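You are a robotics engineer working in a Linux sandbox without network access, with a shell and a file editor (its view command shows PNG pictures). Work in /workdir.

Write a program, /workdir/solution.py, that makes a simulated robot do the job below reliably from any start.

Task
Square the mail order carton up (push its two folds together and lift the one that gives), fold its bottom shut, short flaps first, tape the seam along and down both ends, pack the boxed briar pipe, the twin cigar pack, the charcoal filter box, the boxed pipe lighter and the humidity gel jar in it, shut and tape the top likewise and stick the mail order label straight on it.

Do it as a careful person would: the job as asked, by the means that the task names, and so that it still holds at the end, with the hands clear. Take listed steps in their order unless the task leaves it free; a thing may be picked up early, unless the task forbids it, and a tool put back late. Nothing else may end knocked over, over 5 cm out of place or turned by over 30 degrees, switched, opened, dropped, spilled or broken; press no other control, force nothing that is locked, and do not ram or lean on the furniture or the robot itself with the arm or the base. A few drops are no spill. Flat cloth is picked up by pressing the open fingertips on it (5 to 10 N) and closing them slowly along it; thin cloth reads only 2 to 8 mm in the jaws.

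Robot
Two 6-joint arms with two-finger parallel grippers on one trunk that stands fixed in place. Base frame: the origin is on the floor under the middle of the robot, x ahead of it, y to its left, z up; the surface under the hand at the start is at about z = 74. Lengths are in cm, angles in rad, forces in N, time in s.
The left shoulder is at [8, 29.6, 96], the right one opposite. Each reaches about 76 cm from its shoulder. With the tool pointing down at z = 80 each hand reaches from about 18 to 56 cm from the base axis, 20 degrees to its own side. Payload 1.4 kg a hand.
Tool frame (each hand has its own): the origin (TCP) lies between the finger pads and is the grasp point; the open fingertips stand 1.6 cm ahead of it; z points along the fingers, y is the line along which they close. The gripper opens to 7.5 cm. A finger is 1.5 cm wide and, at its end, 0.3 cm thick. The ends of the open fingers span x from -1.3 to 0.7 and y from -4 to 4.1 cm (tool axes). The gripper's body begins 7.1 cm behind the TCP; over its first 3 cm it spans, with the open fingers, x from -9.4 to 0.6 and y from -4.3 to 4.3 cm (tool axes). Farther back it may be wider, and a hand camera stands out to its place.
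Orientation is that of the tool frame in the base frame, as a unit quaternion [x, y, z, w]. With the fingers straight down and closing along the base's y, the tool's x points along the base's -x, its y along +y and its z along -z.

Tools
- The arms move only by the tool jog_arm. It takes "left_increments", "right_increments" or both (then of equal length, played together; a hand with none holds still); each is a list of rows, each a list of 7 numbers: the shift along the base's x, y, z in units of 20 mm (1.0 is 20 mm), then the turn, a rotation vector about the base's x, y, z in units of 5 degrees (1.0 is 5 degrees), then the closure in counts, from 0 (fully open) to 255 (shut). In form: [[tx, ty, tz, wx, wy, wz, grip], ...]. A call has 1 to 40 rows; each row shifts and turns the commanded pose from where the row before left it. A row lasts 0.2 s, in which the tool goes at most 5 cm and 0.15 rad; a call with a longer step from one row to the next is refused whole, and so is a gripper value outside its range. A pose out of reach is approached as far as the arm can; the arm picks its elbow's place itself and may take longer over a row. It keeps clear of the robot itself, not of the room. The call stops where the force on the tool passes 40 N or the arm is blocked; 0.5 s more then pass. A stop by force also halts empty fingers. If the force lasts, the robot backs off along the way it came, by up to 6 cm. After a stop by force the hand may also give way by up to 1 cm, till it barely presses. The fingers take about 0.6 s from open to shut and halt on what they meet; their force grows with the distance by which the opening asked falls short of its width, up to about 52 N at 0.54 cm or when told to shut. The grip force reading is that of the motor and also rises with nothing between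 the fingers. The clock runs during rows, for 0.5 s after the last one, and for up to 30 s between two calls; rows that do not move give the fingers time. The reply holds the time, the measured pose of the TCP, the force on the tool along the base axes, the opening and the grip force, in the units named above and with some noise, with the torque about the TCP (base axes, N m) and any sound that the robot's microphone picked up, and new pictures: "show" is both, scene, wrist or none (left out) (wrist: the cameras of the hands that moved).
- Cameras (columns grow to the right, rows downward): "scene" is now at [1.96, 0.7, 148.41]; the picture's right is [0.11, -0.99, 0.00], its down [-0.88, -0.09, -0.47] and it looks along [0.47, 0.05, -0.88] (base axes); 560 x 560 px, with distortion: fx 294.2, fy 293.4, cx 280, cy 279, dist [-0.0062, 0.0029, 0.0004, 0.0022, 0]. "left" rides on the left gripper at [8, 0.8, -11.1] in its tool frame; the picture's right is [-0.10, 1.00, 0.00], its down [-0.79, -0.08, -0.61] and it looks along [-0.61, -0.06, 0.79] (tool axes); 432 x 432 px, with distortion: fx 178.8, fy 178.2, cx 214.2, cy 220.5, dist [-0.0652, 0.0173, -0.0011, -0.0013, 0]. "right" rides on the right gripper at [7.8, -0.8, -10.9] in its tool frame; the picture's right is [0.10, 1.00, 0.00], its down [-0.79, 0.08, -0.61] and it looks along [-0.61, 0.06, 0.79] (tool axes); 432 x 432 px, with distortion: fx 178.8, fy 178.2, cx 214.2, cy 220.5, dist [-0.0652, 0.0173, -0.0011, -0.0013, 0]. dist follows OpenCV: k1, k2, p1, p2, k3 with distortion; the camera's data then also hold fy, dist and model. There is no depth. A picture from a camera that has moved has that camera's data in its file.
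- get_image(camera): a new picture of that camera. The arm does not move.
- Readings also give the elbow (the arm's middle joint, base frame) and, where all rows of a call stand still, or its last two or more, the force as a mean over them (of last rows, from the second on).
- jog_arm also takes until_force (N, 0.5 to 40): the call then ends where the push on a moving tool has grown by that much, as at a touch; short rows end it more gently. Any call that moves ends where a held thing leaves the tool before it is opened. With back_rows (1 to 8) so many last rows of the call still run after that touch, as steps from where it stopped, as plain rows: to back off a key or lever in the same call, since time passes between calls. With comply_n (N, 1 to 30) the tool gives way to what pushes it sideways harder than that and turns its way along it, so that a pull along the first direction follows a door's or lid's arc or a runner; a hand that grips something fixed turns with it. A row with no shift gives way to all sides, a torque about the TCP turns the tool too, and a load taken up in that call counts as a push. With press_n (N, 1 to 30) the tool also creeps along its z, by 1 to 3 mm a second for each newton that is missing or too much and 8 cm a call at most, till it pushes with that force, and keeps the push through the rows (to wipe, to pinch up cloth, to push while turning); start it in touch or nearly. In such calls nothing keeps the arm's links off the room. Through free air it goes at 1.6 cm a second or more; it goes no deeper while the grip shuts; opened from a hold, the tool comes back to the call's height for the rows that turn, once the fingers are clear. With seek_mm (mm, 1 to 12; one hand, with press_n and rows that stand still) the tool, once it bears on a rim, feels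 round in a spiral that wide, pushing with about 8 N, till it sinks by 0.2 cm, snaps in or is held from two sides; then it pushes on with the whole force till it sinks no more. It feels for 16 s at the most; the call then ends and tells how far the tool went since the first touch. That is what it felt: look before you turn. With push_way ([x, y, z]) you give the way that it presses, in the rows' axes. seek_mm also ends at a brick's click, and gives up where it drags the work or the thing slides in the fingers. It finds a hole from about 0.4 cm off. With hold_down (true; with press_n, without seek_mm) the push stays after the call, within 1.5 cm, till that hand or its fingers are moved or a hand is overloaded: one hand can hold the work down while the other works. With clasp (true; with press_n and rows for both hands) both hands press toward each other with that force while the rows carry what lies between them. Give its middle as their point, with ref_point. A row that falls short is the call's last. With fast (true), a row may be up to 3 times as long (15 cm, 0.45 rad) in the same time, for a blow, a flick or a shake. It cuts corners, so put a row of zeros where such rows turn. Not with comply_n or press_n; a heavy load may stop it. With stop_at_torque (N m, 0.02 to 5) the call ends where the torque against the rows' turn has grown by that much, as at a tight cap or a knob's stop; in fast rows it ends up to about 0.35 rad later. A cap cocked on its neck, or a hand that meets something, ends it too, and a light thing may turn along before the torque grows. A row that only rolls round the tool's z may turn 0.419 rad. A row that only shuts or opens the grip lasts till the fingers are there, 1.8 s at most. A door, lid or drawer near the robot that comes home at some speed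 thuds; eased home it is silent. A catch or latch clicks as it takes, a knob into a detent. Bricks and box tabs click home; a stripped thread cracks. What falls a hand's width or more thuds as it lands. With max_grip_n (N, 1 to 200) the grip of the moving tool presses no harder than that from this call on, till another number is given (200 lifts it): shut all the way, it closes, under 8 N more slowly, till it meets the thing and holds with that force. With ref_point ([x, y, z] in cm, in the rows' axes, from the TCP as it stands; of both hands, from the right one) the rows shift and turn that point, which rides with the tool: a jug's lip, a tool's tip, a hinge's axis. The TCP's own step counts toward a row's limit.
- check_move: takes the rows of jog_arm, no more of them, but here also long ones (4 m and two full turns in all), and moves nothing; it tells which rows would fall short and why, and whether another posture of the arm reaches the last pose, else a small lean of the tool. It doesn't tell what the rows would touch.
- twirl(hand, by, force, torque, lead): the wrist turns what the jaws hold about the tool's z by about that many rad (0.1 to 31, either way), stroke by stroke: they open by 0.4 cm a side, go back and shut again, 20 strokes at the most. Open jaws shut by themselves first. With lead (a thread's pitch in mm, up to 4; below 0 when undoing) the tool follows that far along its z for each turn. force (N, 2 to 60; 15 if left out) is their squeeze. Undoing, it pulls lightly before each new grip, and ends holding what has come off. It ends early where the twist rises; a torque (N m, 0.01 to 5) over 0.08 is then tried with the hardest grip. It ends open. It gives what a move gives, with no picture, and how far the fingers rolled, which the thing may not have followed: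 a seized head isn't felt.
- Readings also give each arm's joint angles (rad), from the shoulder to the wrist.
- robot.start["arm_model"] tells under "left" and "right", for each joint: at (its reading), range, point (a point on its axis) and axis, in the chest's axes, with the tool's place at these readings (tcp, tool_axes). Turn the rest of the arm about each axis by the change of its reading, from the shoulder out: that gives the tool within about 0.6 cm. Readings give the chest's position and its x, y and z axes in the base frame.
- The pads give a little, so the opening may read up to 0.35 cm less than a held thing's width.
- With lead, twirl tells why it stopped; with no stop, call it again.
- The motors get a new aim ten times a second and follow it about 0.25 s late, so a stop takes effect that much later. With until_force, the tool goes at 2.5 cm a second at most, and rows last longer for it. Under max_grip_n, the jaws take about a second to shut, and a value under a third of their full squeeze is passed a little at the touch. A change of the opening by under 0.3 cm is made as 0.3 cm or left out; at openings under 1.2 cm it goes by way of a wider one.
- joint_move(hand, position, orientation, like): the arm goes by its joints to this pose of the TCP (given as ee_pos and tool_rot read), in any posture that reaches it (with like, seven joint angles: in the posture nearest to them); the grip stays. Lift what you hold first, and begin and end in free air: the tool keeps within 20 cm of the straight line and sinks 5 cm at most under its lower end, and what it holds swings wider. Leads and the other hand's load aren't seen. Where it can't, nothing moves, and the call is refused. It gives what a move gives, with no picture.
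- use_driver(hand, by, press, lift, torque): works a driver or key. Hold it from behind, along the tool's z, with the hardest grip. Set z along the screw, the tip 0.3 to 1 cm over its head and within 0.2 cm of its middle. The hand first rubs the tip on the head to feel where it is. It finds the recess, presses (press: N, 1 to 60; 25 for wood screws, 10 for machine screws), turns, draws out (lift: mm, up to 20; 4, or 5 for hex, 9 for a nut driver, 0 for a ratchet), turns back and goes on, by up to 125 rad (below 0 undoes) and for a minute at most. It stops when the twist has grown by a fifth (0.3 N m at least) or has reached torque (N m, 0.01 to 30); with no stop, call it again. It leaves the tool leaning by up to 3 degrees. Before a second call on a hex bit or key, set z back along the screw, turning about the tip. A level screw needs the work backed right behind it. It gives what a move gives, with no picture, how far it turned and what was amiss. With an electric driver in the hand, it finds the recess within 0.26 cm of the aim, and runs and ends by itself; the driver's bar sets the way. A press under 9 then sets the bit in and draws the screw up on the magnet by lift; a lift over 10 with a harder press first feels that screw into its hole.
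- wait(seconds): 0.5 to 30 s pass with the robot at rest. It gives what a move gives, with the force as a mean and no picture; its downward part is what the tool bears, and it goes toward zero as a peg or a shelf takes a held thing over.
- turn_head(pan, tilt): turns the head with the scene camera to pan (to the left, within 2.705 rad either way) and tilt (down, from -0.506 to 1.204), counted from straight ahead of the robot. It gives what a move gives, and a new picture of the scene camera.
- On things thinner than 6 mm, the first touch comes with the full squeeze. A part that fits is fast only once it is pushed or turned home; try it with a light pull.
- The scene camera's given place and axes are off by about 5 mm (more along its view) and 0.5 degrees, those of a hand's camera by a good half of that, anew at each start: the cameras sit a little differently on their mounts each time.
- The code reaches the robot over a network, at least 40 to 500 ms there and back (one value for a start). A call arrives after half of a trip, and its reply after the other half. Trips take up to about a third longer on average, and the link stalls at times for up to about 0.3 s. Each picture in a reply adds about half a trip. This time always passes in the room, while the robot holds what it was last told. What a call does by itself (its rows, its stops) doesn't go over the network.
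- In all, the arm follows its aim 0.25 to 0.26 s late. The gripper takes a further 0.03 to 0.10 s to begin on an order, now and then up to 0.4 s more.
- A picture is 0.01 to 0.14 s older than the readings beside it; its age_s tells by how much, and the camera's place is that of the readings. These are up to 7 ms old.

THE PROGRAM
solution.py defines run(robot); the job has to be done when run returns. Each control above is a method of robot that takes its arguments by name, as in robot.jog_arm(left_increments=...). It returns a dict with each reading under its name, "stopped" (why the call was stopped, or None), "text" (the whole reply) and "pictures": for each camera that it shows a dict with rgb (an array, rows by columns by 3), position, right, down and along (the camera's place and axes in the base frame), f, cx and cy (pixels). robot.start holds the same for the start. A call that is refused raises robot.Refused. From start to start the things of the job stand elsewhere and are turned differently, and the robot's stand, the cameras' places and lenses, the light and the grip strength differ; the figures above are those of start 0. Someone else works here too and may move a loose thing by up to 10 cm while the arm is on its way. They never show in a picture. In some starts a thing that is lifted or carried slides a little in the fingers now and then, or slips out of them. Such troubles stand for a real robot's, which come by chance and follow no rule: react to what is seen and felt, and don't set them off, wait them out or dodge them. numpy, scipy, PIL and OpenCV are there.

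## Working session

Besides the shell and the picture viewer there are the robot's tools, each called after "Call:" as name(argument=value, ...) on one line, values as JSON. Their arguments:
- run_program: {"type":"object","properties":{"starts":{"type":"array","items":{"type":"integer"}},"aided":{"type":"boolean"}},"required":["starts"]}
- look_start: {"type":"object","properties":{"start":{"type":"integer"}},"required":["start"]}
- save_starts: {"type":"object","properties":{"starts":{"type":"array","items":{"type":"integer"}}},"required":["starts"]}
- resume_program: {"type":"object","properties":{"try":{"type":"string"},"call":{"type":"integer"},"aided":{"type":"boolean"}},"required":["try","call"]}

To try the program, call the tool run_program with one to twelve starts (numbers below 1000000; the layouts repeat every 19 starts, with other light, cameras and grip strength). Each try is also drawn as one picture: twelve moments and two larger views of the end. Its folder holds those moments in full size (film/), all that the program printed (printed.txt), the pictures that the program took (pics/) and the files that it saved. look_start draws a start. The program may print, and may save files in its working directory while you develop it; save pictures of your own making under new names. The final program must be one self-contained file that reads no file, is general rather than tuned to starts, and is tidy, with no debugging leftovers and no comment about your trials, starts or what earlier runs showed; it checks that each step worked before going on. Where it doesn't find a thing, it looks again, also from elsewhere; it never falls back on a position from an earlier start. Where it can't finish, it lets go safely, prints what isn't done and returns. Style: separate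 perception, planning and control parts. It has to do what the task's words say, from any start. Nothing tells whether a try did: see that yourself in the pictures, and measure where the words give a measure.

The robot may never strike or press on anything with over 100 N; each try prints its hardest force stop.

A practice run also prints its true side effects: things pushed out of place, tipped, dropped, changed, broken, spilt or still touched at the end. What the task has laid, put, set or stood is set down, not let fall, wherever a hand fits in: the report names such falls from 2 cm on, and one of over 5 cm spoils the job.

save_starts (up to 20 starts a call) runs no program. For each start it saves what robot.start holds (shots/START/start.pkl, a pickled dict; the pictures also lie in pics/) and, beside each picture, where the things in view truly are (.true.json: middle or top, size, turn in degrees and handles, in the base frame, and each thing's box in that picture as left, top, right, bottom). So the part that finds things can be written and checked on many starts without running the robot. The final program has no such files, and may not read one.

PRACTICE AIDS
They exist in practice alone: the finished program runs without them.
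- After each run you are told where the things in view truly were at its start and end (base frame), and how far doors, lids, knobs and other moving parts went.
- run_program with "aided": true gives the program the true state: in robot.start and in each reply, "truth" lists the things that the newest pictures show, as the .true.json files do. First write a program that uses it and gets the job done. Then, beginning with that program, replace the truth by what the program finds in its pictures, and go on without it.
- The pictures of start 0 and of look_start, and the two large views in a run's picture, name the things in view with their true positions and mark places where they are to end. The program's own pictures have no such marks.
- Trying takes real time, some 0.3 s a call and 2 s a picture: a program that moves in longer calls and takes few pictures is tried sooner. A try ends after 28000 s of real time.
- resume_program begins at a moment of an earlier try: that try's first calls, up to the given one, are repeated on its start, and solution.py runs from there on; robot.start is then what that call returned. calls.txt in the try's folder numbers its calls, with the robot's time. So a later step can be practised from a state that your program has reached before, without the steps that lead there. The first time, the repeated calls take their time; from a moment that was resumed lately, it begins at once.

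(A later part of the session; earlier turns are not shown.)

```bash
cd /workdir && ls && wc -l src/*.py
```

```text
__pycache__
calq.pkl
cam.py
dev.py
dry.py
dv.py
fitgun.py
fitk.py
hand.py
idf.py
idf2.py
idf3.py
kin.py
kv.py
lay.py
lib.py
mont.py
ov.py
pics
pr.sh
runs
s10.py
s11.py
s12.py
s13.py
s14.py
s2.py
s3.py
s4.py
s5.py
s6.py
s7.py
s8.py
s9.py
scenes.pkl
search1.py
shots
solution.py
src
start0
t1.py
t2.py
tcal.py
tfind.py
tp.py
tplan.py
twhy.py
v
worlds.pkl
wr.pkl
wr.py
  141 src/10_geometry.py
  158 src/15_arm.py
  225 src/20_vision.py
  177 src/25_things.py
   76 src/30_calibration.py
  127 src/35_world.py
  149 src/40_planning.py
  279 src/45_gestures.py
  176 src/60_control.py
 1508 total
```

```bash
cd /workdir && cat src/10_geometry.py src/15_arm.py
```

```text
"""Erects a mail order carton, tapes it, packs five goods, closes it and labels it.

Parts: geometry and arm model, perception, planning, control, and the job's steps.
Lengths are in cm, forces in N, joint angles in rad and all other angles in degrees.
"""
import copy
import functools
import itertools
from dataclasses import dataclass, field, replace

import cv2
import numpy as np
from scipy.optimize import lsq_linear
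from scipy.sparse.csgraph import dijkstra
from scipy.spatial.distance import cdist
from scipy.spatial.transform import Rotation

# ======================================================================================
# Geometry
# ======================================================================================

X, Y, Z = np.eye(3)
ZERO = np.zeros(3)
DOWN = np.diag([-1.0, 1.0, -1.0])
TABLE_Z = 74.0


def sind(angle):
    return np.sin(np.radians(angle))


def cosd(angle):
    return np.cos(np.radians(angle))


def wrap(angle, period=360.0):
    return (angle + period / 2) % period - period / 2


def norm(vector):
    return np.linalg.norm(vector, axis=-1)


def unit(vector):
    return np.asarray(vector, float) / norm(vector)[..., None]


def heading(vector):
    return float(np.degrees(np.arctan2(vector[1], vector[0])))


def turn(axis, radians):
    """Rotation matrices about one unit axis, for one angle or an array of them."""
    x, y, z = axis
    cross = np.array([[0, -z, y], [z, 0, -x], [-y, x, 0]], float)
    angle = np.asarray(radians, float)[..., None, None]
    return np.eye(3) + np.sin(angle) * cross + (1 - np.cos(angle)) * (cross @ cross)


def rot_x(angle):
    return turn(X, np.radians(angle))


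def rot_y(angle):
    return turn(Y, np.radians(angle))


def rot_z(angle):
    return turn(Z, np.radians(angle))


def from_rotvec(vector):
    angle = norm(vector)
    return turn(vector / angle, angle) if angle > 1e-12 else np.eye(3)


def to_rotvec(matrix):
    return Rotation.from_matrix(matrix).as_rotvec()


def frame(z, x):
    """Axes with the given z, and x as near to the given one as can be."""
    z = unit(z)
    x = unit(x - z * (z @ x))
    return np.c_[x, np.cross(z, x), z]


def corners(xs, ys, zs):
    return np.array(list(itertools.product(xs, ys, zs)), float)


def cylinder(x, y, radius, heights):
    return np.array([[x + radius * cosd(a), y + radius * sind(a), z]
                     for a in range(0, 360, 15) for z in heights])


@dataclass
class Place:
    """A level frame: x ahead, y to the left, at the table's height unless told otherwise."""
    x: float
    y: float
    yaw: float
    z: float = TABLE_Z

    def __iter__(self):
        return iter((self.x, self.y, self.yaw))

    def at(self, ahead=0.0, left=0.0, up=0.0):
        return rot_z(self.yaw) @ (ahead, left, up) + (self.x, self.y, self.z)

    def sub(self, ahead=0.0, left=0.0, yaw=0.0, up=0.0):
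        x, y, z = self.at(ahead, left, up)
        return Place(x, y, self.yaw + yaw, z)

    def local(self, points):
        return (points - self.at()) @ rot_z(self.yaw)

    def put(self, solids):
        rotation, origin = rot_z(self.yaw).T, self.at()
        return [solid @ rotation + origin for solid in solids]


def gaps(points, boxes):
    """Distance of points from the nearest of the boxes, which are given by their corners."""
    least = np.full(points.shape[:-1], 99.0)
    for box in boxes:
        edges = box[[4, 2, 1]] - box[0]
        beyond = np.abs((points - box.mean(0)) @ unit(edges).T) - norm(edges) / 2
        least = np.minimum(least, norm(np.maximum(beyond, 0)) + np.minimum(beyond.max(-1), 0))
    return least


def filled(boxes, step=2.0):
    """Points that fill boxes."""
    def fill(box):
        edges = box[[4, 2, 1]] - box[0]
        return box[0] + corners(*(np.linspace(0, 1, int(size / step) + 2) for size in norm(edges))) @ edges

    return np.vstack([fill(box) for box in boxes])


# ======================================================================================
# Arm model
# ======================================================================================

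LEFT, RIGHT = "left", "right"
SIDE = {LEFT: 1.0, RIGHT: -1.0}
TIP = np.array([0.0, 0.0, 1.6])
WIDE, SHUT = 7.5, 0.0
JOINT_LOW = np.array([-2.55, -1.5, 0.42, -1.52, 0.2, -2.04])
JOINT_HIGH = np.array([3.0, 2.03, 2.9, 1.52, 2.95, 2.04])
SERVO_STIFFNESS = np.array([80.0, 80.0, 80.0, 10.0, 10.0, 10.0])


@dataclass
class Aim:
    """The tool point `ref` is at `point` and pushes there with `force` and `moment`."""
    point: np.ndarray
    axes: np.ndarray
    opening: float = SHUT
    force: np.ndarray = field(default_factory=ZERO.copy)
    ref: np.ndarray = field(default_factory=TIP.copy)
    moment: np.ndarray = field(default_factory=ZERO.copy)

    @property
    def tcp(self):
        return self.point - self.axes @ self.ref

    def but(self, **changes):
        return replace(self, **changes)

    def moved(self, shift):
        return self.but(point=self.point + shift)

    def backed(self, distance):
        return self.moved(-distance * self.axes[:, 2])

    def put(self, place):
        """The aim in the base frame, if it is told in that of a place."""
        rotation = rot_z(place.yaw)
        return self.but(point=place.at(*self.point), axes=rotation @ self.axes,
                        force=rotation @ self.force, moment=rotation @ self.moment)

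    def relaxed(self):
        return self.but(force=ZERO, moment=ZERO)

    def about(self, ref):
        """The same aim, told for another tool point."""
        shift = self.axes @ np.subtract(ref, self.ref)
        return self.but(point=self.point + shift, ref=ref, moment=self.moment - np.cross(shift / 100, self.force))

    def time_to(self, other, speed):
        turned = np.degrees(norm(to_rotvec(other.axes @ self.axes.T)))
        return max(norm(self.about(other.ref).point - other.point) / speed, turned / 33, norm(other.force - self.force) / 20)

    def toward(self, other, part):
        start = self.about(other.ref)

        def blend(name):
            return getattr(start, name) * (1 - part) + getattr(other, name) * part

        axes = from_rotvec(to_rotvec(other.axes @ start.axes.T) * part) @ start.axes
        return other.but(point=blend("point"), axes=axes, force=blend("force"), moment=blend("moment"))


@functools.lru_cache(maxsize=None)
def hand_balls(side, opening):
    """Balls (x, y, z, radius) that fill the gripper and its camera, in tool axes."""
    balls = [(8.1, 0.8 * side, -12.1, 2.0)]
    balls += [(x, 0, -12.1, 0.9) for x in (0, 1.8, 3.6, 5.4)]
    balls += [(-4.4, 0, z, 3.1) for z in (-10.5, -14, -17)]
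    balls += [(x, y, -8.1, 1.1) for x in (-8.5, -6.4, -4.4, -2.4, -0.3) for y in (-3.3, 3.3)]
    balls += [(x, y, -8.1, 1.1) for x in (-8.5, -0.3) for y in (-1.1, 1.1)]
    for z, heel in ((1.4, -1.0), (0.4, -2.0), (-0.8, -3.2), (-2.2, -4.5), (-3.9, -6.2), (-6.1, -9.4)):
        radius = min(0.15 + 0.135 * (1.6 - z), 1.1)
        for x in np.linspace(0.65 - radius, heel + radius, 2 + int(-heel / 4)):
            balls += [(x, s * (opening / 2 + radius), z, radius) for s in (-1, 1)]
    return np.array(balls)


class Arm:
    """Kinematics of one arm, whose true joint angles are its readings plus offsets."""

    LINKS = np.array([[0, 0, 0], [2, 0, 0], [0, 0, 26.4], [-6, 0, 24.5], [0, 0, 7.4], [0, 0, 0]])

    def __init__(self, hand, offsets=np.zeros(6), shift=ZERO):
        self.hand, self.side, self.offsets = hand, SIDE[hand], offsets
        self.shoulder = np.array([6.0, 30.0 * self.side, 96.0]) + shift
        self.low, self.high = JOINT_LOW + offsets, JOINT_HIGH + offsets

    def chain(self, joints):
        """TCP, tool axes, joint places and joint axes, for one posture or an array of them."""
        rotation = np.broadcast_to(np.eye(3), joints.shape[:-1] + (3, 3))
        point, points, axes = self.shoulder, [], []
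        for k, axis in enumerate((-self.side * Z, Y, Y, Y, -self.side * X, Y)):
            point = point + rotation @ self.LINKS[k]
            points.append(point)
            axes.append(rotation @ axis)
            rotation = rotation @ turn(axis, joints[..., k])
        tcp = point + rotation @ np.array([4.4, -16.63 * self.side, 0])
        return tcp, rotation @ rot_x(90 * self.side), np.stack(points, -2), np.stack(axes, -2)

    def posture(self, tcp, axes):
        """Joint angles for tool poses, and how far (rad) they are inside their ranges."""
        wrist = tcp - 4.4 * axes[..., 0] - 16.63 * axes[..., 2] - self.shoulder
        azimuth = np.arctan2(wrist[..., 1], wrist[..., 0])
        local = turn(Z, -azimuth) @ axes
        pitch = (np.arctan2(local[..., 0, 2], local[..., 2, 2]) + 1.25) % (2 * np.pi) - 1.25
        out = norm(wrist[..., :2]) - 2 - 7.4 * np.sin(pitch)
        up = wrist[..., 2] - 7.4 * np.cos(pitch)
        upper, fore = 26.4, np.hypot(6, 24.5)
        stretch = (out ** 2 + up ** 2 - upper ** 2 - fore ** 2) / (2 * upper * fore)
        bend = np.arccos(np.clip(stretch, -1, 1))
        lift = np.arctan2(out, up) - np.arctan2(fore * np.sin(bend), upper + fore * np.cos(bend))
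        elbow = bend + np.arctan2(6, 24.5)
        across = np.cos(pitch)[..., None] * local[..., 0, :] - np.sin(pitch)[..., None] * local[..., 2, :]
        joints = np.stack([-self.side * azimuth, lift, elbow, pitch - lift - elbow,
                           np.arccos(np.clip(-self.side * local[..., 1, 2], -1, 1)),
                           self.side * np.arctan2(across[..., 1], across[..., 0])], -1)
        return joints, self.margin(joints) - np.maximum(np.abs(stretch) - 1, 0)

    def margin(self, joints):
        return np.minimum(joints - self.low, self.high - joints).min(-1)

    def strain(self, joints, point, force, moment=ZERO):
        """How far (rad) the joints have to be told beyond their places to give a push."""
        _, _, points, axes = self.chain(joints)
        torques = np.cross((point[..., None, :] - points) / 100, force[..., None, :]) + moment[..., None, :]
        return (torques * axes).sum(-1) / SERVO_STIFFNESS

    def reach(self, aim):
        """Joint angles for an aim; at a joint's end the tool leans, but keeps its point."""
        joints, _ = self.posture(aim.tcp, aim.axes)
        strain = self.strain(joints, aim.point, aim.force, aim.moment)
        low, high = self.low - np.minimum(strain, 0), self.high - np.maximum(strain, 0)
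        if np.all((joints >= low) & (joints <= high)):
            return joints
        for _ in range(6):
            joints = np.clip(joints, low, high)
            tcp, tool, points, axes = self.chain(joints)
            point = tcp + tool @ aim.ref
            miss = np.r_[aim.point - point, 1.5 * to_rotvec(aim.axes @ tool.T)]
            slopes = np.vstack([np.cross(axes, point - points).T, 1.5 * axes.T])
            bounds = np.maximum(low - joints, -0.25), np.minimum(high - joints, 0.25)
            joints = joints + lsq_linear(slopes, miss, bounds, method="bvls").x
        return joints

    def balls(self, joints, opening, cargo=()):
        """Centres and radii of balls that fill the arm, the hand and its cargo."""
        tcp, tool, points, axes = self.chain(joints)
        hand = np.vstack([hand_balls(self.side, round(opening, 1)), np.reshape(cargo, (-1, 4))])
        shoulder, elbow, pitch, wrist = (points[..., k, :] for k in (1, 2, 3, 4))
        links = [(wrist + self.side * k * axes[..., 4, :], 3.4) for k in (0, 3.5, 6.5)] + [(pitch, 4.2)]
        links += [(elbow + k * (pitch - elbow), 3.9) for k in (0, 0.2, 0.4, 0.6, 0.8)]
        links += [(shoulder + k * (elbow - shoulder), 4.3) for k in (0.5, 0.75)]
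        centres = [np.stack([link[0] for link in links], -2), tcp[..., None, :] + hand[:, :3] @ tool.swapaxes(-1, -2)]
        return np.concatenate(centres, -2), np.r_[[link[1] for link in links], hand[:, 3]]
```

```bash
cd /workdir && cat src/20_vision.py src/25_things.py
```

```text
# ======================================================================================
# Perception: pictures and outline fitting
# ======================================================================================

# Ranges of hue, saturation and brightness, with the table's white as 1.
COLOURS = {
    "card": ((18, 48), (0.27, 1), (0.06, 9)),
    "tape": ((22, 44), (0.62, 1), (0.15, 9)),
    "red": ((-20, 14), (0.42, 1), (0.15, 9)),
    "gun": ((-20, 44), (0.5, 1), (0.15, 9)),
    "yellow": ((45, 66), (0.5, 1), (0.45, 9)),
    "green": ((68, 160), (0.25, 1), (0.06, 9)),
    "blue": ((205, 240), (0.15, 1), (0.12, 9)),
    "cream": ((-20, 62), (0.06, 0.6), (0.3, 9)),
    "dark": ((-60, 300), (0, 0.55), (0, 0.58)),
    "white": ((-60, 300), (0, 0.2), (0.58, 9)),
}


class View:
    """A picture, balanced to the white of the room, with the camera that took it."""

    def __init__(self, picture):
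        self.position = np.array(picture["position"], float)
        self.axes = frame(np.array(picture["along"], float), np.array(picture["right"], float))
        self.focal = np.array([picture["f"], picture.get("fy", picture["f"])], float)
        self.centre = np.array([picture["cx"], picture["cy"]], float)
        self.distortion = np.array(picture.get("dist", np.zeros(5)), float)
        rgb = np.asarray(picture["rgb"], np.float32)
        self.rgb = (rgb / self.white_of(rgb)).astype(np.float32)
        self.light = self.rgb ** 2.2
        self.hsv = cv2.cvtColor(cv2.GaussianBlur(self.rgb, (0, 0), 0.6), cv2.COLOR_RGB2HSV)
        self.hidden = np.zeros(rgb.shape[:2], np.float32)
        self.masks = {}

    @staticmethod
    def white_of(rgb):
        pixels = rgb[::3, ::3].reshape(-1, 3) + 1
        level = pixels.mean(1)
        tint = np.log(pixels / level[:, None])
        bright = (level > np.percentile(level, 60)) & (pixels.max(1) < 255)
        cast = ZERO
        for radius in (0.25, 0.1, 0.05):
            near = bright & (norm(tint - cast) < radius)
            cast = np.median(tint[near], 0) if near.any() else cast
        return np.exp(cast + (0.012, 0, -0.012)) * np.percentile(level, 92)

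    def seen_from(self, position, axes):
        other = copy.copy(self)
        other.position, other.axes = position, axes
        return other

    def mask(self, colour):
        if colour not in self.masks:
            hue = (self.hsv[..., 0] + 60) % 360 - 60
            inside = np.ones(hue.shape, bool)
            for values, (low, high) in zip((hue, self.hsv[..., 1], self.hsv[..., 2]), COLOURS[colour]):
                inside &= (values >= low) & (values <= high)
            self.masks[colour] = inside.astype(np.float32)
        return self.masks[colour]

    def project(self, points):
        """Pixels of points; those far out of the field of view land outside the picture."""
        local = (points - self.position) @ self.axes
        depth = np.maximum(local[..., 2], 0.5 * norm(local[..., :2]) + 1e-6)
        x, y = local[..., 0] / depth, local[..., 1] / depth
        k1, k2, p1, p2, k3 = self.distortion
        r = x * x + y * y
        gain = 1 + r * (k1 + r * (k2 + r * k3))
        bent = np.stack([x * gain + 2 * p1 * x * y + p2 * (r + 2 * x * x),
                         y * gain + 2 * p2 * x * y + p1 * (r + 2 * y * y)], -1)
        return bent * self.focal + self.centre

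    def on_level(self, pixels, z):
        """Where the rays through pixels meet the height z."""
        flat = (np.asarray(pixels, float).reshape(-1, 1, 2) - self.centre) / self.focal
        flat = cv2.undistortPoints(flat, np.eye(3), self.distortion).reshape(-1, 2)
        rays = np.c_[flat, np.ones(len(flat))] @ self.axes.T
        return self.position + rays * (z - self.position[2]) / np.minimum(rays[:, 2:], -1e-3)

    @staticmethod
    def sample(image, pixels, outside=0.0):
        grid = np.asarray(pixels, np.float32)
        values = cv2.remap(image, grid.reshape(len(grid), -1, 2), None, cv2.INTER_LINEAR,
                           borderMode=cv2.BORDER_CONSTANT, borderValue=outside)
        return values.reshape(grid.shape[:-1] + image.shape[2:])

    def silhouette(self, solids, border=0):
        image = np.zeros_like(self.hidden)
        for solid in solids:
            cv2.fillConvexPoly(image, cv2.convexHull(np.int32(8 * self.project(solid))), 1, shift=3)
        return cv2.dilate(image, np.ones((2 * border + 1,) * 2))

    def without(self, solids, border=0):
        """The view with all that lies behind the solids marked as hidden."""
        other = copy.copy(self)
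        other.hidden = np.maximum(self.hidden, self.silhouette(solids, border))
        return other

    def without_balls(self, centres, radii):
        rays = centres - self.position
        front = (rays @ self.axes[:, 2] > 1) & (norm(rays) > 1.3 * radii)
        ring = cylinder(0, 0, 1, (0,))[::2]
        return self.without([self.position + ray + radius * ring @ frame(ray, self.axes[:, 0]).T
                             for ray, radius in zip(rays[front], radii[front])], 2)

    def visible(self, pixels):
        return self.sample(self.hidden, pixels, outside=1.0) < 0.01

    def share(self, colour, points):
        """The share of the visible points that show a colour; NaN if few are visible."""
        pixels = self.project(points)
        seen = self.visible(pixels)
        return float(self.sample(self.mask(colour), pixels)[seen].mean()) if seen.mean() > 0.3 else np.nan


class Outline:
    """Points on the silhouette of convex solids, matched to the edges of a colour in a view."""

    def __init__(self, view, solids, colour, reach):
        self.first, self.second, self.part = self.trace(view, solids)
        self.count = 0
        self.normals = self.targets = np.zeros((0, 2))
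        if len(self.part):
            self.match(view, solids, colour, reach)

    @staticmethod
    def trace(view, solids):
        def flatten(points):
            rays = points - view.position
            return rays[:, :2] / np.maximum(-rays[:, 2:], 0.5)

        vertices = np.vstack(solids)
        flat = flatten(vertices)
        first, second, part, hulls, offset = [], [], [], [], 0
        for solid in solids:
            hull = offset + cv2.convexHull(flat[offset:offset + len(solid)].astype(np.float32),
                                           returnPoints=False)[:, 0]
            offset += len(solid)
            hulls.append(flat[hull])
            for i, j in zip(hull, np.roll(hull, -1)):
                length = norm(vertices[i] - vertices[j])
                count = int(np.clip(length / 0.8 + 0.5, 0, 60))
                first += [i] * count
                second += [j] * count
                part += list((np.arange(count) + 0.5) / max(count, 1))
        first, second, part = np.array(first, int), np.array(second, int), np.array(part)[:, None]
        along = flat[second] - flat[first] + 1e-9
        beside = flatten(vertices[first] * (1 - part) + vertices[second] * part)
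        free = np.ones(len(part), bool)
        for step in (0.004, 0.02):
            probes = beside + step * unit(along[:, ::-1] * (1, -1))
            for hull in hulls[:len(hulls) * (len(hulls) > 1)]:
                edges, rays = np.roll(hull, -1, 0) - hull, probes[:, None] - hull
                free &= ~(edges[:, 0] * rays[..., 1] > edges[:, 1] * rays[..., 0]).all(1)
        return first[free], second[free], part[free]

    def pixels(self, view, solids, shift=0.0):
        vertices, part = np.vstack(solids), self.part + shift
        return view.project(vertices[self.first] * (1 - part) + vertices[self.second] * part)

    def match(self, view, solids, colour, reach):
        pixels = self.pixels(view, solids)
        along = unit(self.pixels(view, solids, 1e-3) - pixels + 1e-12)
        normals = along[:, ::-1] * (-1, 1)
        steps = np.arange(-reach - 3, reach + 3.1, 0.5)
        lines = pixels[:, None] + steps[:, None] * normals[:, None]
        shades = sum(view.sample(view.light, lines + k * along[:, None]) for k in (-1, 0, 1)) / 3
        inside, seen = view.sample(view.mask(colour), lines), view.visible(lines)

        def at(values, k):
            return values[:, 6 + k:len(steps) - 6 + k]

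        def slope(k):
            return norm(at(shades, k + 1) + at(shades, k + 2) - at(shades, k - 1) - at(shades, k - 2))

        before, peak, after = slope(-1), slope(0), slope(1)
        border = np.maximum(at(inside, -3), at(inside, -5)) * (1 - at(inside, 5))
        score = np.sqrt(peak) * (border > 0.5) * (peak >= before) * (peak >= after)
        score *= at(seen, -5) * at(seen, 5) * np.exp(-0.5 * (steps[6:-6] / reach) ** 2)
        best = np.arange(len(pixels)), score.argmax(1)
        fine = 0.25 * (after - before)[best] / ((2 * peak - after - before)[best] + 1e-6)
        found = score[best] > 0.3
        self.count = int(view.visible(pixels).sum())
        self.targets = (pixels + (steps[6:-6][best[1]] + fine)[:, None] * normals)[found]
        self.normals = normals[found]
        self.first, self.second, self.part = self.first[found], self.second[found], self.part[found]

    def misses(self, view, solids):
        return ((self.pixels(view, solids) - self.targets) * self.normals).sum(1)


@dataclass
class Fit:
    values: np.ndarray
    support: float
    spread: np.ndarray


def fit_outlines(model, guess, doubt, reaches=(12, 8, 5, 3, 2, 2), prior=None):
    """Fits the values of model(values) -> [(view, solids, colour)] to the views' edges.

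    The fit's support is the share of the visible outline that lies on an edge.
    """
    values, doubt = np.array(guess, float), np.array(doubt, float)
    prior = values.copy() if prior is None else prior
    for reach in reaches:
        outlines = [Outline(*term, reach) for term in model(values)]

        def misses(trial):
            return np.concatenate([line.misses(*term[:2]) for line, term in zip(outlines, model(trial))])

        miss = misses(values)
        slopes = np.stack([(misses(values + step) - miss) / 1e-3 for step in 1e-3 * np.diag(doubt)], 1)
        change, scale = np.zeros(len(values)), max(0.25 * reach, 0.5)
        for widen in (3, 2, 1.5, 1, 1):
            weights = 1 / (1 + ((miss + slopes @ change) / (scale * widen)) ** 2) ** 2 / (2 * scale) ** 2
            normal = slopes.T @ (slopes * weights[:, None]) + np.eye(len(values))
            change = -np.linalg.solve(normal, slopes.T @ (weights * miss) + (values - prior) / doubt)
        values += change * doubt
    hits = (np.abs(misses(values)) < 1.2).sum()
    return Fit(values, hits / max(sum(line.count for line in outlines), 12),
               np.sqrt(np.diag(np.linalg.inv(normal))) * doubt)


# ======================================================================================
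# Perception: the things of the job
# ======================================================================================

LENGTH, WIDTH, WALL, FLAP, BOARD = 25.0, 17.0, 10.1, 8.6, 0.35
TABLE_SIZE, TABLE_RIM = np.array([70.0, 130.0]), 1.4
LABEL_LENGTH, LABEL_WIDTH, FEEDER_HEIGHT = 11.4, 7.6, 7.5
PLATE = corners((-20, 15), (-42, 42), (87.5, 89))
TABLE_TOP = corners(*[(-half, half) for half in TABLE_SIZE / 2 - TABLE_RIM], (0,))
LABEL = corners((-LABEL_LENGTH / 2, LABEL_LENGTH / 2), (-LABEL_WIDTH / 2, LABEL_WIDTH / 2), (0,))
PIPE, CIGARS, FILTERS, LIGHTER, JAR = GOODS = "pipe box", "cigar pack", "filter box", "lighter box", "gel jar"
FLAT, GUN, FEEDER, LEAFLET = "flat carton", "tape gun", "label feeder", "leaflet"


def tube_solids(shear=90.0, upper=(0, 0, 0, 0), lower=(0, 0, 0, 0)):
    """The carton's boards about its middle, the tube along z and the long walls along y.

    The flaps' bends are listed for the near, right, far and left wall.
    """
    skew = WIDTH / 2 * np.array([sind(shear), -cosd(shear), 0])
    folds = [LENGTH / 2 * a * Y + b * skew for a, b in ((1, -1), (-1, -1), (-1, 1), (1, 1))]
    solids = []
    for k in range(4):
        start, end = folds[k], folds[(k + 1) % 4]
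        along, length = unit(end - start), norm(end - start)
        out = np.array([along[1], -along[0], 0])
        solids.append(start + corners((0, length), (0, BOARD), (-WALL / 2, WALL / 2)) @ [along, out, Z])
        for up, bend in ((Z, upper[k]), (-Z, lower[k])):
            hinge = start + BOARD / 2 * out + (WALL / 2 - 0.4 * (k % 2)) * up
            axes = [along, cosd(bend) * out + sind(bend) * up, cosd(bend) * up - sind(bend) * out]
            solids.append(hinge + corners((0.3, length - 0.3), (-BOARD / 2, BOARD / 2), (0, FLAP)) @ axes)
    return solids


def lying_solids(shear, upper=(0, 0, 0, 0), lower=(0, 0, 0, 0)):
    """The carton lying on its near wall, about that wall's middle, its upper flaps toward -x."""
    lift = np.array([0, -WIDTH / 2 * cosd(shear), BOARD + WIDTH / 2 * sind(shear)])
    return [solid @ rot_y(-90).T + lift for solid in tube_solids(shear, upper, lower)]


def probes(xs, ys, zs, gap=1.0):
    """Points on a box's top, and pairs of points round it of which one shows what is beside it."""
    def spread(span, inset):
        return np.linspace(span[0] + inset, span[1] - inset, 5)

    ring = [(x, y) for x in spread(xs, gap) for y in (ys[0] - gap, ys[1] + gap)]
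    ring += [(x, y) for y in spread(ys, gap) for x in (xs[0] - gap, xs[1] + gap)]
    return (corners(spread(xs, gap / 2), spread(ys, gap / 2), zs[1:]),
            np.array([[(x, y, z) for z in zs] for x, y in ring]))


@dataclass
class Shape:
    """How a thing looks: solids of one colour, its bounds and the probes that find it."""
    colour: str
    solids: list
    bounds: list
    inside: np.ndarray
    outside: np.ndarray
    period: float = 360.0
    step: float = 1.0

    @property
    def size(self):
        return np.ptp(np.vstack(self.bounds), axis=0)

    @classmethod
    def box(cls, colour, length, width, height, **changes):
        spans = (-length / 2, length / 2), (-width / 2, width / 2), (0, height)
        return replace(cls(colour, [corners(*spans)], [corners(*spans)], *probes(*spans), 180.0), **changes)

    @classmethod
    def flat_carton(cls):
        spans = (-13.6, 13.6), (-LENGTH / 2 - WIDTH, LENGTH / 2), (0, 1.2)
        sheets = list(np.reshape(lying_solids(2.2), (4, -1, 3)))
        return cls("card", sheets, [corners(*spans)], *probes(*spans, gap=2.0), 180.0, 2.0)

    @classmethod
    def gun(cls):
        handle = (-15.3, -3.6), (-2.65, -0.65), (1.4, 4.4)
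        bounds = [corners(*handle), corners((-1.8, 9), (-4.5, 6.3), (0, 5.8)), corners((9, 15.4), (-6.3, -2), (0, 5.8))]
        inside, outside = probes(*handle, gap=1.4)
        return cls("gun", [cylinder(3.6, 0.9, 5.4, (0.5, 5.3)), corners(*handle)], bounds,
                   np.vstack([inside, cylinder(3.6, 0.9, 4.6, (5.3,))]),
                   np.vstack([outside, cylinder(3.6, 0.9, 6.6, (0, 5.3)).reshape(-1, 2, 3)]))

    @classmethod
    def feeder(cls):
        """About the middle of the label, which hangs over the feeder's front."""
        body = (-2.3, 8.5), (-5.8, 5.8), (0, FEEDER_HEIGHT)
        margins = np.vstack([corners((0, 2, 4, 6), (-4.8, 4.8), body[2][1:]), corners((7,), (-4, 0, 4), body[2][1:])])
        paper = corners((-1, 1, 3, 4.8), (-3, 0, 3), body[2][1:] * 2).reshape(-1, 2, 3)
        return cls("dark", [corners(*body)], [corners((-5.7, 8.5), (-6, 6), body[2])], margins,
                   np.vstack([paper, probes(*body, gap=1.5)[1]]), 180.0)

    @classmethod
    def leaflet(cls):
        """It leans back and shows three rows of brown drawings."""
        drawings = [(23, y) for y in (15.5, 5.2, -5.2, -15.5)] + [(14, y) for y in (15.3, 5, -5)] + [(6.5, 10), (6.5, -10)]
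        blanks = [(up, y) for up in (23, 14) for y in (10.3, 0, -10.3)] + [(14, -15.5), (6, 0), (6, 18), (6, -18)]
        blanks += [(19, y) for y in (15.5, 5.2, -5.2, -15.5)] + [(10, 12), (10, -12), (0.5, 10), (0.5, -10)]

        def on_face(spots):
            return np.array([[(up * sind(25) - 9.6, y + aside, up * cosd(25)) for aside in (-1, 1)] for up, y in spots])

        sheet = corners((0, 6), (-21, 21), (0, 29.5)) @ rot_y(25).T - 9.6 * X
        return cls("cream", [sheet[:4]], [sheet], on_face(drawings).reshape(-1, 3), on_face(blanks), 45.0)


SHAPES = {
    FLAT: Shape.flat_carton(),
    GUN: Shape.gun(),
    FEEDER: Shape.feeder(),
    PIPE: Shape.box("green", 14.0, 4.8, 3.8),
    JAR: Shape.box("yellow", 4.9, 4.9, 3.9, solids=[cylinder(0, 0, 2.45, (2.9, 3.9))], period=10.0),
    FILTERS: Shape.box("blue", 7.0, 4.5, 3.5),
    LIGHTER: Shape.box("red", 6.5, 4.2, 2.8),
    LEAFLET: Shape.leaflet(),
    CIGARS: Shape.box("cream", 14.0, 4.4, 2.6),
}


def outline_terms(view, name, place):
    terms = [(view, place.put(SHAPES[name].solids), SHAPES[name].colour)]
    return terms + [(view, place.put([LABEL + FEEDER_HEIGHT * Z]), "white")] * (name == FEEDER)


def find_table(view):
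    """The table by its white top and its thin wooden rim."""
    def boxed(image, grow):
        return cv2.boxFilter(image, -1, tuple(int(size) + grow for size in TABLE_SIZE[::-1]), normalize=False,
                             borderType=cv2.BORDER_CONSTANT)

    xs, ys = np.meshgrid(np.arange(-20, 125.0), np.arange(-125, 125.0), indexing="ij")
    guesses = []
    for yaw in np.arange(-60, 60, 1.5):
        points = np.stack([xs, ys, 0 * xs + TABLE_Z], -1) @ rot_z(yaw).T
        pixels = view.project(points)
        wood, white = (view.sample(view.mask(colour) * (1 - view.hidden), pixels) for colour in ("cream", "white"))
        rim = cv2.morphologyEx(wood, cv2.MORPH_TOPHAT, np.ones((5, 5))) * cv2.dilate(white, np.ones((5, 5)))
        scores = boxed(rim, 3) - boxed(rim, -5) + 0.03 * boxed(white, -3)
        guesses.append((scores.max(), *points.reshape(-1, 3)[scores.argmax(), :2], yaw))
    fit = fit_outlines(lambda values: [(view, Place(*values).put([TABLE_TOP]), "white")], max(guesses)[1:], (3, 3, 3))
    return Place(*fit.values) if fit.support > 0.35 else None


def find_thing(view, name, table, known=(), near=None):
    """Searches the table, or the surroundings of `near`, but not what the known solids cover."""
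    shape = SHAPES[name]
    free = 1 - view.without(known).hidden
    evidence = (2 * view.mask(shape.colour) - 1) * free - 0.3 * (1 - free)
    spots, = table.put([corners(*(np.arange(-half, half, shape.step) for half in TABLE_SIZE / 2 - 2), (0,))])
    if near is not None:
        spots = spots[norm(spots - near.at()) < 16]

    def seen(points, yaw):
        places = spots[:, None] + points.reshape(-1, 3) @ rot_z(yaw).T
        return view.sample(evidence, view.project(places), -0.3).reshape(len(spots), *points.shape[:-1])

    spots = spots[np.argsort(-seen(shape.inside, table.yaw).mean(1))[:400]]
    yaws = table.yaw + np.arange(-shape.period / 2, shape.period / 2, 7.5)
    scores = np.array([seen(shape.inside, yaw).mean(1) - seen(shape.outside, yaw).min(2).mean(1) for yaw in yaws]) / 2
    turned, spot = np.unravel_index(scores.argmax(), scores.shape)
    guess = Place(*spots[spot, :2], yaws[turned])
    if scores.max() < 0.35:
        return None
    return guess if name == LEAFLET else fit_thing([view], name, guess, known)


def fit_thing(views, name, guess, known=()):
    """The place of a thing that lies within about 2 cm of the guess."""
    views = [view.without(known) for view in views]
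    fit = fit_outlines(lambda values: [term for view in views for term in outline_terms(view, name, Place(*values))],
                       [*guess], (2, 2, 15), (6, 4, 3, 2, 2))
    return Place(*fit.values) if fit.support > 0.45 and fit.spread[:2].max() < 0.6 else None
```

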